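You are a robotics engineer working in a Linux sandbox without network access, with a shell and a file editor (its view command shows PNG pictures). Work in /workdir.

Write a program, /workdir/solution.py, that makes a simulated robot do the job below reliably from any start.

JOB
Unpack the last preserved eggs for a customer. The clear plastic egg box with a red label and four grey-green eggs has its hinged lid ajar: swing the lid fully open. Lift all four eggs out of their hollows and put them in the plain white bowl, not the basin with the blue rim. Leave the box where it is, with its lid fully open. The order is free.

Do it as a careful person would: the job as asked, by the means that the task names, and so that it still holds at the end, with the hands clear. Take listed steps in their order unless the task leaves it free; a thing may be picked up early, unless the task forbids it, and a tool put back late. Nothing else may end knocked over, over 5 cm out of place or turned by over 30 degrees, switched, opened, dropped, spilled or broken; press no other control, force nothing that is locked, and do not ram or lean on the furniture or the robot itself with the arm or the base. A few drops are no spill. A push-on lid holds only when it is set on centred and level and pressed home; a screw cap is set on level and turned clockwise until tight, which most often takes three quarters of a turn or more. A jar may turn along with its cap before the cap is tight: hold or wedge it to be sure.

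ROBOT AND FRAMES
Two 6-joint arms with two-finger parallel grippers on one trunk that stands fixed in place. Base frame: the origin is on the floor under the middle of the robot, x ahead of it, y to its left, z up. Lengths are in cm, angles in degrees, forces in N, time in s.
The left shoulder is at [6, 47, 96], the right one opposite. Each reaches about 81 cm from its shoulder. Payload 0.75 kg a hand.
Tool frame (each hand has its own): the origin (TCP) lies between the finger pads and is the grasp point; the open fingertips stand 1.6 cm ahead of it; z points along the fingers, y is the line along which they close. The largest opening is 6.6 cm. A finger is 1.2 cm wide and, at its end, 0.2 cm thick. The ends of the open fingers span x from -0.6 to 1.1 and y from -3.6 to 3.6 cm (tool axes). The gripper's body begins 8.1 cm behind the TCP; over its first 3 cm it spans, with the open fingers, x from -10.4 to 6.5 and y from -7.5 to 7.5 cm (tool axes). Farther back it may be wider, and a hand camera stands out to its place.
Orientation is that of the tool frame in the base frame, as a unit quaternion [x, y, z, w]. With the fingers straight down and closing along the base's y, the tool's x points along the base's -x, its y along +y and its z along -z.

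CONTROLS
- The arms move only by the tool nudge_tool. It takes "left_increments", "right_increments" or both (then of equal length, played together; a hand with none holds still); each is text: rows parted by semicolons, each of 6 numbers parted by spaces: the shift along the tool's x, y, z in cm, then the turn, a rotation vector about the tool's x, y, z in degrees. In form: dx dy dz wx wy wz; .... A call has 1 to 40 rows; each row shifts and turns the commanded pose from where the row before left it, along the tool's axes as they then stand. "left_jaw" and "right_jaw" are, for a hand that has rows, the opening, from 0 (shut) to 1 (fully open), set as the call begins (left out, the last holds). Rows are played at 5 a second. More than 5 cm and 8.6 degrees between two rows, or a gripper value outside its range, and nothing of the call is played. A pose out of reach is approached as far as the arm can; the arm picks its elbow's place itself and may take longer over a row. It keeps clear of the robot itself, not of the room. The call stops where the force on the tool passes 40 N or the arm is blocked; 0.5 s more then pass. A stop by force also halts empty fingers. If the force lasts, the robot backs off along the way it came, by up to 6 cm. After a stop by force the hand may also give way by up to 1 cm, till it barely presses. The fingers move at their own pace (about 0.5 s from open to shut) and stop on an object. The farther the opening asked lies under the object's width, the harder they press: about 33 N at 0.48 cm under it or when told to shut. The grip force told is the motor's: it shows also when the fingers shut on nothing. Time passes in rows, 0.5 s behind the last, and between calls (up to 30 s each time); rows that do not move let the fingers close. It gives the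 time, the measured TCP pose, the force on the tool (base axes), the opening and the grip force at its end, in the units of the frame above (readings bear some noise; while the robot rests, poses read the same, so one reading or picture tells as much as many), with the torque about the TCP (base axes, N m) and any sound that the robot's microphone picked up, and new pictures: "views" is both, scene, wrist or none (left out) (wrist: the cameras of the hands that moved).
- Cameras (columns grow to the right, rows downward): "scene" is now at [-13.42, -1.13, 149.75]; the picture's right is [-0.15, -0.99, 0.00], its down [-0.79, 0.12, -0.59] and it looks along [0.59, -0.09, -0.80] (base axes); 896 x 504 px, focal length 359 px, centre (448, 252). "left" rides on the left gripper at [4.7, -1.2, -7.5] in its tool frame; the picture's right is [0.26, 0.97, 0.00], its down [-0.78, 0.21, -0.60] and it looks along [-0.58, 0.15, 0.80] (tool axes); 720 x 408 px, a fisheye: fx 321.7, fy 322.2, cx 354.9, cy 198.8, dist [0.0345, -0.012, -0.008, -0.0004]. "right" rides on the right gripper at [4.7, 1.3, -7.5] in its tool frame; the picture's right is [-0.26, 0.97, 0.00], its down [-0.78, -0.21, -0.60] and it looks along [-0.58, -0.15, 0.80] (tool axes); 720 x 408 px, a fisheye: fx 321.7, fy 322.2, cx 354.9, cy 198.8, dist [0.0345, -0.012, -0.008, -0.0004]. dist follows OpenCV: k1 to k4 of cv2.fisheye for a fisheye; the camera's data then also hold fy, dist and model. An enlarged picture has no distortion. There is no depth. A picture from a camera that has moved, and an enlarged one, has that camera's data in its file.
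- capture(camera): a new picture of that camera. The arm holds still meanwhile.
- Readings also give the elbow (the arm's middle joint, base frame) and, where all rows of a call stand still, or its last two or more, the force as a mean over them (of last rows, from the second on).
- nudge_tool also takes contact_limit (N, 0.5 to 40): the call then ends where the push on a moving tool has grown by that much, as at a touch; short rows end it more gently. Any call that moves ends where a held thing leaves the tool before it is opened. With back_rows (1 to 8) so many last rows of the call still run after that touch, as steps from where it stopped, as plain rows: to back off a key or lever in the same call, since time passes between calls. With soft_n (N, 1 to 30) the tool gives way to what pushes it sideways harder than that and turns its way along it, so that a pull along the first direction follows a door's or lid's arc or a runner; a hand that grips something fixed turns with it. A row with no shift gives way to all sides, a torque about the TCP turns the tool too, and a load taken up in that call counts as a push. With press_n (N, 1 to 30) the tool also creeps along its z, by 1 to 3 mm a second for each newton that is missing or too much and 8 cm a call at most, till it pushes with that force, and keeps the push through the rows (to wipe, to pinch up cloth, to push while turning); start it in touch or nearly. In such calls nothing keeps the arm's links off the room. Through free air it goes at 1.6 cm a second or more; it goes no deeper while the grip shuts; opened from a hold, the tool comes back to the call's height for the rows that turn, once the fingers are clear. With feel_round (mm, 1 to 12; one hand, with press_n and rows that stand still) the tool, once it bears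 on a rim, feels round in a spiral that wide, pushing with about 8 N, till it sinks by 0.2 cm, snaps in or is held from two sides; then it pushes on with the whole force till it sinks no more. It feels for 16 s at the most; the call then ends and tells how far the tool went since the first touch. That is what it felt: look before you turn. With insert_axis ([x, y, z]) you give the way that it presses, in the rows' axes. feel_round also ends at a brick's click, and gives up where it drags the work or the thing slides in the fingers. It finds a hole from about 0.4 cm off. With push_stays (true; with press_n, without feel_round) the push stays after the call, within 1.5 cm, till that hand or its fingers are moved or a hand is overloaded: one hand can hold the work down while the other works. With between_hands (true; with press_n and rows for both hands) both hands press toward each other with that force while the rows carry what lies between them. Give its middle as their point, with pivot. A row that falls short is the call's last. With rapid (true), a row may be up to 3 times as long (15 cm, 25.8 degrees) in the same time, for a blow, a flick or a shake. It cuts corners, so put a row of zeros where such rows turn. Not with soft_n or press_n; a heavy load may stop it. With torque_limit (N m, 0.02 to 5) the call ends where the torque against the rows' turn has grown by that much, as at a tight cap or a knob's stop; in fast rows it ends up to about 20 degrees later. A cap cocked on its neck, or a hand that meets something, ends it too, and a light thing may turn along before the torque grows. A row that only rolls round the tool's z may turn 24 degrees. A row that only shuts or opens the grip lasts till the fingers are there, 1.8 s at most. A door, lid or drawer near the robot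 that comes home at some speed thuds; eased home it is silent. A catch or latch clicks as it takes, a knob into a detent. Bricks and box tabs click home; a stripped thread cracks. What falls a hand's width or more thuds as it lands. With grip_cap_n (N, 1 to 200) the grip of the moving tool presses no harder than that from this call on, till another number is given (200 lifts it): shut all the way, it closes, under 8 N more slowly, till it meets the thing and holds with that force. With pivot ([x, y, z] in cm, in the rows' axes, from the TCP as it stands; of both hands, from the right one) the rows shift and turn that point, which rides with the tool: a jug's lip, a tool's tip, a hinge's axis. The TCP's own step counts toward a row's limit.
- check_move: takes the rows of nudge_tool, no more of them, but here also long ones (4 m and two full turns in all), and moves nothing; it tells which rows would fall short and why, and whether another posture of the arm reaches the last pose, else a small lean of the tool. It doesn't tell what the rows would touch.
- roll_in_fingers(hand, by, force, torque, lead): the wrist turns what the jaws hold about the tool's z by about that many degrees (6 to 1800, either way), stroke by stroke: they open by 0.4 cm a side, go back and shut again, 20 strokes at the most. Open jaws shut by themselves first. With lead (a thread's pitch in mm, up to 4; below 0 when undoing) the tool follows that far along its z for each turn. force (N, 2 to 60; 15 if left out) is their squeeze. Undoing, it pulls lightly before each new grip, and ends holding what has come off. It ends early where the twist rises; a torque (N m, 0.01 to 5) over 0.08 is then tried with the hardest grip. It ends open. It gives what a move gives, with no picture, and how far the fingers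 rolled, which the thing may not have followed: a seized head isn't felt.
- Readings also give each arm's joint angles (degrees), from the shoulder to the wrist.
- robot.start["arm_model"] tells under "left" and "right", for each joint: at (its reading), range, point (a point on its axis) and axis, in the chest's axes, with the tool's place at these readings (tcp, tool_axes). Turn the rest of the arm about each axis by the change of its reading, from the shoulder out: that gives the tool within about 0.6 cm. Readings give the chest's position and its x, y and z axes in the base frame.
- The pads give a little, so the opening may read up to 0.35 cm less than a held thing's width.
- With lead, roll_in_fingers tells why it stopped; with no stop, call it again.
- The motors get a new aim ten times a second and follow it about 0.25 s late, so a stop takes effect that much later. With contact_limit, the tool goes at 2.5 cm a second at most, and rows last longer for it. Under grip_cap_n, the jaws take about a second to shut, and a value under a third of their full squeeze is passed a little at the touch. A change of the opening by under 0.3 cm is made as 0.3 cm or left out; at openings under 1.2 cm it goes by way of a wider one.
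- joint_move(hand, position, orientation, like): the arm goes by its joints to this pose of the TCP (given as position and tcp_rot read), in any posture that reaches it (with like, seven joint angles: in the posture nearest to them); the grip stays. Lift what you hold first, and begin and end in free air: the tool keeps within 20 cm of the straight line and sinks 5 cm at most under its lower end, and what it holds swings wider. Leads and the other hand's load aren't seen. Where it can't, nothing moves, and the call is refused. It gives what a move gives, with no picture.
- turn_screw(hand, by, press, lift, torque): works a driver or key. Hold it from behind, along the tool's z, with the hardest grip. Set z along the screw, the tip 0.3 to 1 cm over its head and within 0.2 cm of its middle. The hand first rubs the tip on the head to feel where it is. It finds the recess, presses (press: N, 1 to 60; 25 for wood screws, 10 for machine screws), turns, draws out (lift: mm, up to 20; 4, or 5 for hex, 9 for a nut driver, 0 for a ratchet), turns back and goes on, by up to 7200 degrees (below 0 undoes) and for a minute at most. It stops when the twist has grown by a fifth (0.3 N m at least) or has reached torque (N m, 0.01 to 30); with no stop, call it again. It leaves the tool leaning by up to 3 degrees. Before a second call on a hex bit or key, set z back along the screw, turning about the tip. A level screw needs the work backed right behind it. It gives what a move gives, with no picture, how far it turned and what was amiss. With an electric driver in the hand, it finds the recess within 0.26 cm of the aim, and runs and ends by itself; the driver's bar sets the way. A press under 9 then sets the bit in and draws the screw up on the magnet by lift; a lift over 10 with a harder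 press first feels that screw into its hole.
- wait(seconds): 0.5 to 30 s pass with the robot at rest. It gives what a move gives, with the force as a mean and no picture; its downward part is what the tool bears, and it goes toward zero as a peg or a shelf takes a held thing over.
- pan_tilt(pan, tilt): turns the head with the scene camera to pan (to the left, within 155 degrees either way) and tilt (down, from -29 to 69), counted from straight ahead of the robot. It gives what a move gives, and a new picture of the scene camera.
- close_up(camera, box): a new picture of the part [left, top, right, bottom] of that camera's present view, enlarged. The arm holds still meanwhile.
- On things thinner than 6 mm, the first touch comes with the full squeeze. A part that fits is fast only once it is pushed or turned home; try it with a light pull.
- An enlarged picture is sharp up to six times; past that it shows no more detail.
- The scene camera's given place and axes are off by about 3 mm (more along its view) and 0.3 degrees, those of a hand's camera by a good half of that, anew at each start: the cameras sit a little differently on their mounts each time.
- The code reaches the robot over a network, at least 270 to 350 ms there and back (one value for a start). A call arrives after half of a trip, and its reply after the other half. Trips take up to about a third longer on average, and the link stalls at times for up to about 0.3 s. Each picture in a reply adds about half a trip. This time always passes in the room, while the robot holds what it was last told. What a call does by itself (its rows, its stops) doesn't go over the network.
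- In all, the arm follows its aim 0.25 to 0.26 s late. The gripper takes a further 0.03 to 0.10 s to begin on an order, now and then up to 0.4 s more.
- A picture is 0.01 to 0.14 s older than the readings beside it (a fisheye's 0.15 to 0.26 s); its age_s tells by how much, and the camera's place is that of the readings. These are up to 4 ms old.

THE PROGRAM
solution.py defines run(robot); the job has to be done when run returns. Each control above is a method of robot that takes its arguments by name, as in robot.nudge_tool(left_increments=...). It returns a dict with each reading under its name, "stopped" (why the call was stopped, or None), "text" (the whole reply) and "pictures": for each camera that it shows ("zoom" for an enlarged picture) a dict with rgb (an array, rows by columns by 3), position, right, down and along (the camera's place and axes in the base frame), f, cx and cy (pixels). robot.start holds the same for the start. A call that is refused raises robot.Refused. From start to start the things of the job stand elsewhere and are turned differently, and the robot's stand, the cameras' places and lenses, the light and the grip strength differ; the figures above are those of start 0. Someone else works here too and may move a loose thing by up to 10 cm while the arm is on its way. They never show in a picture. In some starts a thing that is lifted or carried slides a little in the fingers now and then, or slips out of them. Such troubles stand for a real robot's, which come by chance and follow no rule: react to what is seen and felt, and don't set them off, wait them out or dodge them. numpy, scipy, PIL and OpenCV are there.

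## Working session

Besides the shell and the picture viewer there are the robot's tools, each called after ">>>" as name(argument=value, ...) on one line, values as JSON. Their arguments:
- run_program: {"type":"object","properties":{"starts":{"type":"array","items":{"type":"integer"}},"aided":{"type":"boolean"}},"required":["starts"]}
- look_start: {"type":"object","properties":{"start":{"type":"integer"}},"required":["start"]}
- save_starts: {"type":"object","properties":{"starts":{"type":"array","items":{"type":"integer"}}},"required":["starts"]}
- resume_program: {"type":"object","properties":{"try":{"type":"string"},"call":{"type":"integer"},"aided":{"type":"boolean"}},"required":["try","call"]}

Start 0 reads:
time_s: 0.0
left_position: [29.68, 19.4, 112.15]
left_tcp_rot: [0.0, 1.0, 0.004, -0.004]
left_contact_force: [-0.4, 0.2, -0.9]
left_wrist_torque: [-0.06, -0.02, 0.01]
left_width: 6.59
left_grasp_force: 0.1
left_joint angles: [49.4, 2.6, 0.0, 75.0, 0.0, 103.1, 49.3]
left_elbow: [10.8, 41.49, 125.7]
right_position: [28.47, -5.81, 111.97]
right_tcp_rot: [-0.001, 1.0, -0.006, -0.003]
right_contact_force: [-0.2, -0.5, -1.1]
right_wrist_torque: [0.0, 0.03, 0.03]
right_width: 6.59
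right_grasp_force: 0.0
right_joint angles: [61.4, 30.0, 0.0, 34.4, 0.0, 116.4, 61.3]
right_elbow: [15.71, -29.31, 119.01]
chest position: [-0.0, -0.0, 96.01]
chest axes: [[1.0, 0.0, 0.0], [0.0, 1.0, 0.0], [0.0, 0.0, 1.0]]
head pan, tilt: [-8.8, 53.5]
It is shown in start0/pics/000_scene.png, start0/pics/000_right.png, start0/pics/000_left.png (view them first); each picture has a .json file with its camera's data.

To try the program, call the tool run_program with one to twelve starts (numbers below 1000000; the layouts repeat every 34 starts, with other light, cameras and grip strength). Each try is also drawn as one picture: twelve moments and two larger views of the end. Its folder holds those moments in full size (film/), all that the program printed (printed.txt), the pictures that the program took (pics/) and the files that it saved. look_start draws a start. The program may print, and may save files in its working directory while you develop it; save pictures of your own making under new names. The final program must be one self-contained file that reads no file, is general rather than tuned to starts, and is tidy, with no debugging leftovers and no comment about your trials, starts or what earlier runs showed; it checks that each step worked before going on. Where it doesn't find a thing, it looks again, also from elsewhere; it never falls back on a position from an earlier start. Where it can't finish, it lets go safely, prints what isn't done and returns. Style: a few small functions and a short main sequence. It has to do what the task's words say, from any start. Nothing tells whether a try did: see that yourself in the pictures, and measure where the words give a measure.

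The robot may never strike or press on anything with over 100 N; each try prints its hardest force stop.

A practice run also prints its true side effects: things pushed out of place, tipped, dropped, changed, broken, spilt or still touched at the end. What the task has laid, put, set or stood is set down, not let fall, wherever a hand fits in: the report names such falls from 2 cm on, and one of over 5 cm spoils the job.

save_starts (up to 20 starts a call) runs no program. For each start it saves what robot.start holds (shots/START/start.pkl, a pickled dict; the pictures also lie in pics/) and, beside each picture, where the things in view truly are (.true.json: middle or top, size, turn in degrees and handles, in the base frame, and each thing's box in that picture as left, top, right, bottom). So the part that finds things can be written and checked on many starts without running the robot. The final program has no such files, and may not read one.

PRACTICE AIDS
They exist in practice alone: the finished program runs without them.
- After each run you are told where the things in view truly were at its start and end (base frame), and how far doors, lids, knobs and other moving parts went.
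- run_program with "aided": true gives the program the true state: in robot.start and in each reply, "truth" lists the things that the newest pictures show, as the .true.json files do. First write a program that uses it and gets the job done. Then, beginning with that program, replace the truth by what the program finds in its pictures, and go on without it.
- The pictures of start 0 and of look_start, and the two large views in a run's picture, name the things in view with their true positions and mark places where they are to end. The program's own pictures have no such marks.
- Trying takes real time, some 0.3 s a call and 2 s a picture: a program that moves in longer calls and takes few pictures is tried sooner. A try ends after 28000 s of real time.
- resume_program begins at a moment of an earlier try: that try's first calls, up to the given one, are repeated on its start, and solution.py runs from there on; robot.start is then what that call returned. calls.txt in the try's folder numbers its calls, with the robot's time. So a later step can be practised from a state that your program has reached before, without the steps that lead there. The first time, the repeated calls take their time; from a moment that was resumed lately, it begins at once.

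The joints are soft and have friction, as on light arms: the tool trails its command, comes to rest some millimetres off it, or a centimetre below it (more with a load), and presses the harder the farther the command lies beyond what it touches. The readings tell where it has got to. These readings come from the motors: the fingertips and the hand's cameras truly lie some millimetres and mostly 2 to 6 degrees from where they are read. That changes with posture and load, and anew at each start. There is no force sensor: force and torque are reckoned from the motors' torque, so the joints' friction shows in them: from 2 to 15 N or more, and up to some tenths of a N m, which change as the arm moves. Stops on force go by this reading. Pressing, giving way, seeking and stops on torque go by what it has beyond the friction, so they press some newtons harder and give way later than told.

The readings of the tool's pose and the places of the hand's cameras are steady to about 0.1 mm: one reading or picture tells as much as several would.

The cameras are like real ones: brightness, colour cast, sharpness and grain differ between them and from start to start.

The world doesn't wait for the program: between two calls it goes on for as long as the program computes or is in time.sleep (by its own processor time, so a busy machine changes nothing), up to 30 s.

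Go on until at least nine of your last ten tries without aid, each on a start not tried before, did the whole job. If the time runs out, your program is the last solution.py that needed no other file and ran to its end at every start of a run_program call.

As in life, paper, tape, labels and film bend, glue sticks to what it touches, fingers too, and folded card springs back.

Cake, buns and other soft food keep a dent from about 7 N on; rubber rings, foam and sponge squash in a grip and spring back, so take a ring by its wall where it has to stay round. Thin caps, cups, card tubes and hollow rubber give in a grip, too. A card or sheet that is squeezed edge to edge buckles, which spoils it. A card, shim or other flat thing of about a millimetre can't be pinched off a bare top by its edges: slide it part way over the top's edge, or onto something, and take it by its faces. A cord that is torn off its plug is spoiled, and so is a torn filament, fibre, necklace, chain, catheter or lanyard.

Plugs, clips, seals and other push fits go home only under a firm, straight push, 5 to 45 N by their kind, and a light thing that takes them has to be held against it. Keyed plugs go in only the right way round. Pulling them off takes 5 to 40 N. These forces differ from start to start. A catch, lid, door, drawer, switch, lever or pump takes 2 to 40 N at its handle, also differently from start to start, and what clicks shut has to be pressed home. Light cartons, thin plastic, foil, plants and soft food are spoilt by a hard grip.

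```bash
cd /workdir; ls -laR . | head -50; nproc; free -g; python3 -c "import cv2, numpy, scipy; print(cv2.__version__, numpy.__version__, scipy.__version__)"; pip list 2>/dev/null
```

```text
.:
total 16
drwxr-xr-x  4 agent agent 4096 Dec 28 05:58 .
drwxr-xr-x 22 root  root  4096 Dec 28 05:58 ..
drwxr-xr-x  2 agent agent 4096 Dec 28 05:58 pics
drwxr-xr-x  3 agent agent 4096 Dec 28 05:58 start0

./pics:
total 8
drwxr-xr-x 2 agent agent 4096 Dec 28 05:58 .
drwxr-xr-x 4 agent agent 4096 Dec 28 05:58 ..

./start0:
total 12
drwxr-xr-x 3 agent agent 4096 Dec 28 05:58 .
drwxr-xr-x 4 agent agent 4096 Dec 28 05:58 ..
drwxr-xr-x 2 agent agent 4096 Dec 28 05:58 pics

./start0/pics:
total 1492
drwxr-xr-x 2 agent agent   4096 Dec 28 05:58 .
drwxr-xr-x 3 agent agent   4096 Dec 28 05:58 ..
-rw-r--r-- 1 agent agent    270 Jan  1  1970 000_left.json
-rw-r--r-- 1 agent agent 462295 Jan  1  1970 000_left.png
-rw-r--r-- 1 agent agent    272 Jan  1  1970 000_right.json
-rw-r--r-- 1 agent agent 404803 Jan  1  1970 000_right.png
-rw-r--r-- 1 agent agent    198 Jan  1  1970 000_scene.json
-rw-r--r-- 1 agent agent 638799 Jan  1  1970 000_scene.png
2
               total        used        free      shared  buff/cache   available
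Mem:               3           0           3           0           0           3
Swap:              0           0           0
4.12.0 2.3.5 1.16.1
```

View /workdir/start0/pics/000_scene.png

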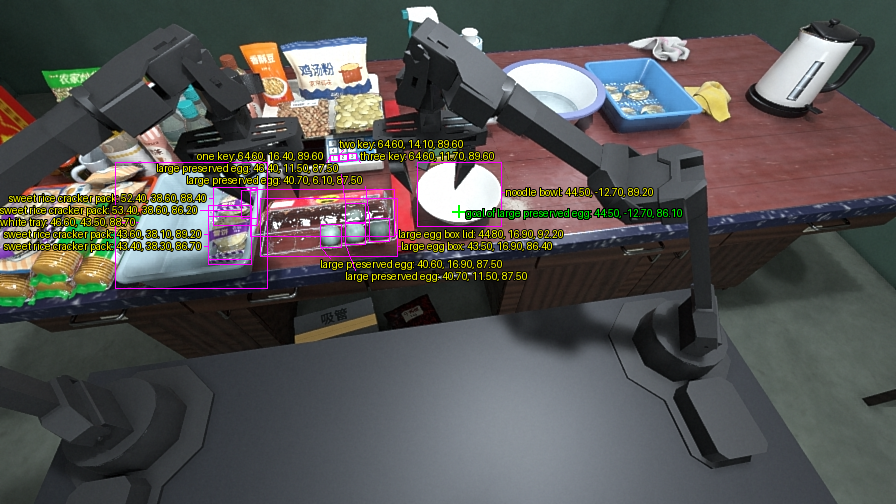

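View /workdir/start0/pics/000_right.png

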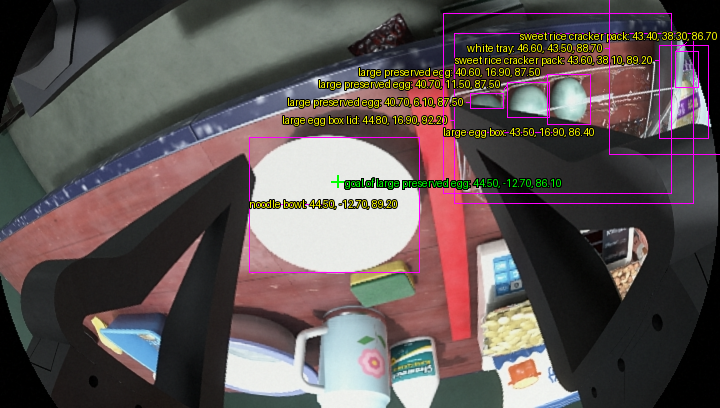

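View /workdir/start0/pics/000_left.png

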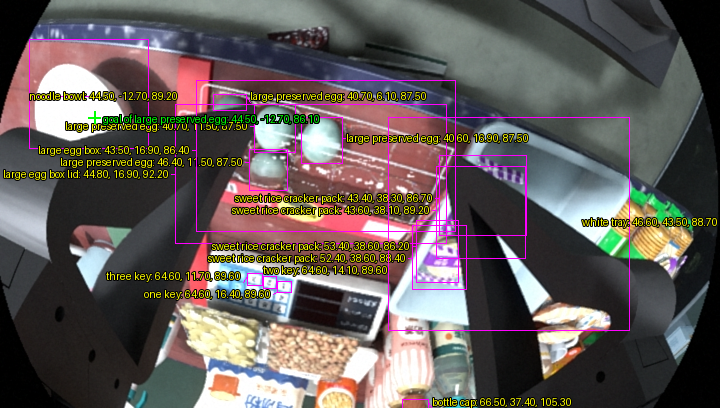

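>>> save_starts(starts=[0,1,2,3,4,5,6,7,8,9,10,11,12,13,14,15,16,17,18,19])

```text
shots/0: start.pkl, pics/000_scene.true.json, pics/000_right.true.json, pics/000_left.true.json
shots/1: start.pkl, pics/000_scene.true.json, pics/000_right.true.json, pics/000_left.true.json
shots/2: start.pkl, pics/000_scene.true.json, pics/000_right.true.json, pics/000_left.true.json
shots/3: start.pkl, pics/000_scene.true.json, pics/000_right.true.json, pics/000_left.true.json
shots/4: start.pkl, pics/000_scene.true.json, pics/000_right.true.json, pics/000_left.true.json
shots/5: start.pkl, pics/000_scene.true.json, pics/000_right.true.json, pics/000_left.true.json
shots/6: start.pkl, pics/000_scene.true.json, pics/000_right.true.json, pics/000_left.true.json
shots/7: start.pkl, pics/000_scene.true.json, pics/000_right.true.json, pics/000_left.true.json
shots/8: start.pkl, pics/000_scene.true.json, pics/000_right.true.json, pics/000_left.true.json
shots/9: start.pkl, pics/000_scene.true.json, pics/000_right.true.json, pics/000_left.true.json
shots/10: start.pkl, pics/000_scene.true.json, pics/000_right.true.json, pics/000_left.true.json
shots/11: start.pkl, pics/000_scene.true.json, pics/000_right.true.json, pics/000_left.true.json
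shots/12: start.pkl, pics/000_scene.true.json, pics/000_right.true.json, pics/000_left.true.json
shots/13: start.pkl, pics/000_scene.true.json, pics/000_right.true.json, pics/000_left.true.json
shots/14: start.pkl, pics/000_scene.true.json, pics/000_right.true.json, pics/000_left.true.json
shots/15: start.pkl, pics/000_scene.true.json, pics/000_right.true.json, pics/000_left.true.json
shots/16: start.pkl, pics/000_scene.true.json, pics/000_right.true.json, pics/000_left.true.json
shots/17: start.pkl, pics/000_scene.true.json, pics/000_right.true.json, pics/000_left.true.json
shots/18: start.pkl, pics/000_scene.true.json, pics/000_right.true.json, pics/000_left.true.json
shots/19: start.pkl, pics/000_scene.true.json, pics/000_right.true.json, pics/000_left.true.json
```

```bash
cd /workdir; cat start0/pics/*.json; ls -R shots | head -40
```

```text
{"position": [25.09, 18.04, 119.66], "right": [-0.2546, 0.967, 0.0094], "down": [0.7799, 0.1996, 0.5932], "along": [0.5716, 0.1585, -0.805], "f": 321.7, "cx": 354.9, "cy": 198.8, "fy": 322.2, "dist": [0.0345, -0.012, -0.008, -0.0004], "model": "fisheye", "age_s": 0.206}{"position": [23.78, -4.52, 119.65], "right": [0.2557, 0.9667, -0.0145], "down": [0.7797, -0.1973, 0.5941], "along": [0.5715, -0.1632, -0.8042], "f": 321.7, "cx": 354.9, "cy": 198.8, "fy": 322.2, "dist": [0.0345, -0.012, -0.008, -0.0004], "model": "fisheye", "age_s": 0.2}{"position": [-13.42, -1.13, 149.75], "right": [-0.1532, -0.9882, 0.0], "down": [-0.7946, 0.1232, -0.5946], "along": [0.5875, -0.0911, -0.8041], "f": 358.8, "cx": 448.0, "cy": 252.0, "age_s": 0.045}shots:
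0
1
10
11
12
13
14
15
16
17
18
19
2
3
4
5
6
7
8
9

shots/0:
pics
start.pkl

shots/0/pics:
000_left.json
000_left.png
000_left.true.json
000_right.json
000_right.png
000_right.true.json
000_scene.json
000_scene.png
000_scene.true.json

shots/1:
pics
start.pkl
```

>>> save_starts(starts=[20,21,22,23,24,25,26,27,28,29,30,31,32,33])

```text
shots/20: start.pkl, pics/000_scene.true.json, pics/000_right.true.json, pics/000_left.true.json
shots/21: start.pkl, pics/000_scene.true.json, pics/000_right.true.json, pics/000_left.true.json
shots/22: start.pkl, pics/000_scene.true.json, pics/000_right.true.json, pics/000_left.true.json
shots/23: start.pkl, pics/000_scene.true.json, pics/000_right.true.json, pics/000_left.true.json
shots/24: start.pkl, pics/000_scene.true.json, pics/000_right.true.json, pics/000_left.true.json
shots/25: start.pkl, pics/000_scene.true.json, pics/000_right.true.json, pics/000_left.true.json
shots/26: start.pkl, pics/000_scene.true.json, pics/000_right.true.json, pics/000_left.true.json
shots/27: start.pkl, pics/000_scene.true.json, pics/000_right.true.json, pics/000_left.true.json
shots/28: start.pkl, pics/000_scene.true.json, pics/000_right.true.json, pics/000_left.true.json
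shots/29: start.pkl, pics/000_scene.true.json, pics/000_right.true.json, pics/000_left.true.json
shots/30: start.pkl, pics/000_scene.true.json, pics/000_right.true.json, pics/000_left.true.json
shots/31: start.pkl, pics/000_scene.true.json, pics/000_right.true.json, pics/000_left.true.json
shots/32: start.pkl, pics/000_scene.true.json, pics/000_right.true.json, pics/000_left.true.json
shots/33: start.pkl, pics/000_scene.true.json, pics/000_right.true.json, pics/000_left.true.json
```

```bash
cd /workdir; cat shots/0/pics/000_scene.true.json; echo; python3 -c "
import pickle
d=pickle.load(open('shots/0/start.pkl','rb'))
for k,v in d.items():
    if k=='pictures':
        for c,p in v.items(): print(c,{a:(b if a!='rgb' else b.shape) for a,b in p.items()})
    else: print(k,repr(v))
"
```

```text
{"time_s": 0.0, "things": [{"name": "large egg box lid", "centre": [44.8, 16.9, 92.2], "handles": [[38.0, 16.9, 93.2]], "moves": "turns", "axis": [0.0, 1.0, 0.0], "pivot": [49.9, 16.9, 87.8], "now": 23.6, "shut_open": [0.0, 170.0], "box": [250, 189, 394, 236]}, {"name": "large preserved egg", "centre": [40.6, 16.9, 87.5], "size": [4.5, 5.4, 4.5], "yaw": -91.0, "tilt": 0, "foot_top_z": [85.2, 89.7], "box": [320, 224, 341, 247]}, {"name": "noodle bowl", "centre": [44.5, -12.7, 89.2], "size": [19.0, 18.7, 8.5], "yaw": 56.0, "tilt": 0, "foot_top_z": [85.0, 93.5], "box": [417, 162, 501, 226]}, {"name": "large preserved egg", "centre": [40.7, 11.5, 87.5], "size": [4.5, 5.4, 4.5], "yaw": 90.0, "tilt": 0, "foot_top_z": [85.2, 89.7], "box": [345, 222, 365, 244]}, {"name": "large preserved egg", "centre": [40.7, 6.1, 87.5], "size": [4.5, 5.4, 4.5], "yaw": -90.0, "tilt": 0, "foot_top_z": [85.2, 89.7], "box": [369, 218, 389, 241]}, {"name": "large preserved egg", "centre": [46.4, 11.5, 87.5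], "size": [4.5, 5.4, 4.5], "yaw": 90.0, "tilt": 0, "foot_top_z": [85.2, 89.7], "box": [345, 203, 365, 223]}, {"name": "large egg box", "centre": [43.5, 16.9, 86.4], "size": [28.2, 12.2, 2.8], "yaw": -90.0, "tilt": 0, "foot_top_z": [85.0, 87.7], "box": [260, 198, 397, 256]}, {"name": "sweet rice cracker pack", "centre": [43.6, 38.1, 89.2], "size": [8.6, 11.8, 1.9], "yaw": -88.0, "tilt": 15, "foot_top_z": [86.6, 91.7], "box": [208, 205, 251, 259]}, {"name": "sweet rice cracker pack", "centre": [43.4, 38.3, 86.7], "size": [8.6, 11.8, 1.9], "yaw": -92.0, "tilt": 7, "foot_top_z": [84.9, 88.5], "box": [208, 216, 251, 264]}, {"name": "sweet rice cracker pack", "centre": [52.4, 38.6, 88.4], "size": [8.6, 11.8, 1.9], "yaw": -86.0, "tilt": 4, "foot_top_z": [87.0, 89.9], "box": [213, 187, 257, 225]}, {"name": "white tray", "centre": [46.6, 43.5, 88.7], "size": [24.3, 31.4, 7.5], "yaw": -89.0, "tilt": 0, "foot_top_z": [85.0, 92.5], "box": [115, 162, 267, 288]}, {"name": "sweet rice cracker pack", "centre": [53.4, 38.6, 86.2], "size": [8.6, 11.8, 1.9], "yaw": -89.0, "tilt": 0, "foot_top_z": [85.3, 87.2], "box": [241, 190, 257, 218]}, {"name": "one key", "centre": [64.6, 16.4, 89.6], "handles": [[64.6, 16.4, 89.7]], "moves": "slides", "axis": [0.38, 0.0, -0.92], "now": -0.0, "shut_open": [0.0, 0.2], "box": [330, 155, 338, 161]}, {"name": "bottle cap", "centre": [66.5, 37.4, 105.3], "size": [3.2, 3.2, 1.8], "yaw": -78.0, "tilt": 0, "foot_top_z": [104.4, 106.2]}, {"name": "two key", "centre": [64.6, 14.1, 89.6], "handles": [[64.6, 14.1, 89.7]], "moves": "slides", "axis": [0.38, 0.0, -0.92], "now": -0.0, "shut_open": [0.0, 0.2], "box": [339, 154, 347, 161]}, {"name": "three key", "centre": [64.6, 11.7, 89.6], "handles": [[64.6, 11.7, 89.7]], "moves": "slides", "axis": [0.38, 0.0, -0.92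], "now": -0.0, "shut_open": [0.0, 0.2], "box": [348, 153, 356, 160]}]}
stopped None
text 'time_s: 0.0\nleft_position: [29.68, 19.4, 112.15]\nleft_tcp_rot: [0.0, 1.0, 0.004, -0.004]\nleft_contact_force: [-0.4, 0.2, -0.9]\nleft_wrist_torque: [-0.06, -0.02, 0.01]\nleft_width: 6.59\nleft_grasp_force: 0.1\nleft_joint angles: [49.4, 2.6, 0.0, 75.0, 0.0, 103.1, 49.3]\nleft_elbow: [10.8, 41.49, 125.7]\nright_position: [28.47, -5.81, 111.97]\nright_tcp_rot: [-0.001, 1.0, -0.006, -0.003]\nright_contact_force: [-0.2, -0.5, -1.1]\nright_wrist_torque: [0.0, 0.03, 0.03]\nright_width: 6.59\nright_grasp_force: 0.0\nright_joint angles: [61.4, 30.0, 0.0, 34.4, 0.0, 116.4, 61.3]\nright_elbow: [15.71, -29.31, 119.01]\nchest position: [-0.0, -0.0, 96.01]\nchest axes: [[1.0, 0.0, 0.0], [0.0, 1.0, 0.0], [0.0, 0.0, 1.0]]\nhead pan, tilt: [-8.8, 53.5]'
time_s 0.0
left_position [29.68, 19.4, 112.15]
left_tcp_rot [0.0, 1.0, 0.004, -0.004]
left_contact_force [-0.4, 0.2, -0.9]
left_wrist_torque [-0.06, -0.02, 0.01]
left_width 6.59
left_grasp_force 0.1
left_joint angles [49.4, 2.6, 0.0, 75.0, 0.0, 103.1, 49.3]
left_elbow [10.8, 41.49, 125.7]
right_position [28.47, -5.81, 111.97]
right_tcp_rot [-0.001, 1.0, -0.006, -0.003]
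right_contact_force [-0.2, -0.5, -1.1]
right_wrist_torque [0.0, 0.03, 0.03]
right_width 6.59
right_grasp_force 0.0
right_joint angles [61.4, 30.0, 0.0, 34.4, 0.0, 116.4, 61.3]
right_elbow [15.71, -29.31, 119.01]
chest position [-0.0, -0.0, 96.01]
chest axes [[1.0, 0.0, 0.0], [0.0, 1.0, 0.0], [0.0, 0.0, 1.0]]
head pan, tilt [-8.8, 53.5]
scene {'position': array([-13.42,  -1.13, 149.75]), 'right': array([-0.1532, -0.9882,  0.    ]), 'down': array([-0.7946,  0.1232, -0.5946]), 'along': array([ 0.5875, -0.0911, -0.8041]), 'f': 358.8, 'cx': 448.0, 'cy': 252.0, 'age_s': 0.045, 'rgb': (504, 896, 3)}
right {'position': array([ 23.78,  -4.52, 119.65]), 'right': array([ 0.2557,  0.9667, -0.0145]), 'down': array([ 0.7797, -0.1973,  0.5941]), 'along': array([ 0.5715, -0.1632, -0.8042]), 'f': 321.7, 'cx': 354.9, 'cy': 198.8, 'fy': 322.2, 'dist': array([ 0.0345, -0.012 , -0.008 , -0.0004]), 'model': 'fisheye', 'age_s': 0.2, 'rgb': (408, 720, 3)}
left {'position': array([ 25.09,  18.04, 119.66]), 'right': array([-0.2546,  0.967 ,  0.0094]), 'down': array([0.7799, 0.1996, 0.5932]), 'along': array([ 0.5716,  0.1585, -0.805 ]), 'f': 321.7, 'cx': 354.9, 'cy': 198.8, 'fy': 322.2, 'dist': array([ 0.0345, -0.012 , -0.008 , -0.0004]), 'model': 'fisheye', 'age_s': 0.206, 'rgb': (408, 720, 3)}
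arm_model {'left': {'at': [49.36, 2.57, 0.0, 75.04, 0.01, 103.07, 49.29], 'range': [[-175.0, 175.0], [-104.0, 70.0], [0.0, 0.0], [2.0, 178.0], [-175.0, 175.0], [-105.0, 126.0], [-175.0, 175.0]], 'point': [[6.0, 47.0, -4.8], [6.0, 47.0, 0.0], [6.0, 47.0, 0.0], [10.75, 41.46, 29.7], [23.47, 26.64, 34.0], [29.83, 19.23, 36.14], [29.75, 19.32, 25.67]], 'axis': [[0.0, 0.0, -1.0], [0.7589, 0.6513, 0.0], [0.0, 0.0, 0.0], [0.7589, 0.6513, 0.0], [-0.6361, 0.7412, -0.2146], [0.7589, 0.6512, -0.0002], [0.0078, -0.0087, 0.9999]], 'slides': [False, False, False, False, False, False, False], 'tcp': [29.68, 19.4, 16.17], 'tool_axes': [[-1.0, 0.0005, 0.007], [0.0006, 1.0, 0.0087], [-0.007, 0.0087, -0.9999]]}, 'right': {'at': [61.38, 29.99, 0.0, 34.44, 0.04, 116.41, 61.29], 'range': [[-175.0, 175.0], [-104.0, 70.0], [0.0, 0.0], [2.0, 178.0], [-175.0, 175.0], [-105.0, 126.0], [-175.0, 175.0]], 'point': [[6.0, -47.0, -4.81], [6.0, -47.0, 0.0], [6.0, -47.0, 0.0], [15.65, -29.31, 23.01], [24.29, -13.47, 31.64], [28.62, -5.55, 35.95], [28.54, -5.68, 25.48]], 'axis': [[0.0, 0.0, 1.0], [-0.8778, 0.479, 0.0], [0.0, 0.0, 0.0], [-0.8778, 0.479, 0.0], [0.4321, 0.7919, 0.4315], [-0.878, 0.4787, 0.0007], [-0.0076, -0.0126, -0.9999]], 'slides': [False, False, False, False, False, False, False], 'tcp': [28.47, -5.8, 15.98], 'tool_axes': [[-1.0, -0.0011, 0.0068], [-0.0012, 0.9999, -0.0126], [-0.0068, -0.0126, -0.9999]]}}
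```

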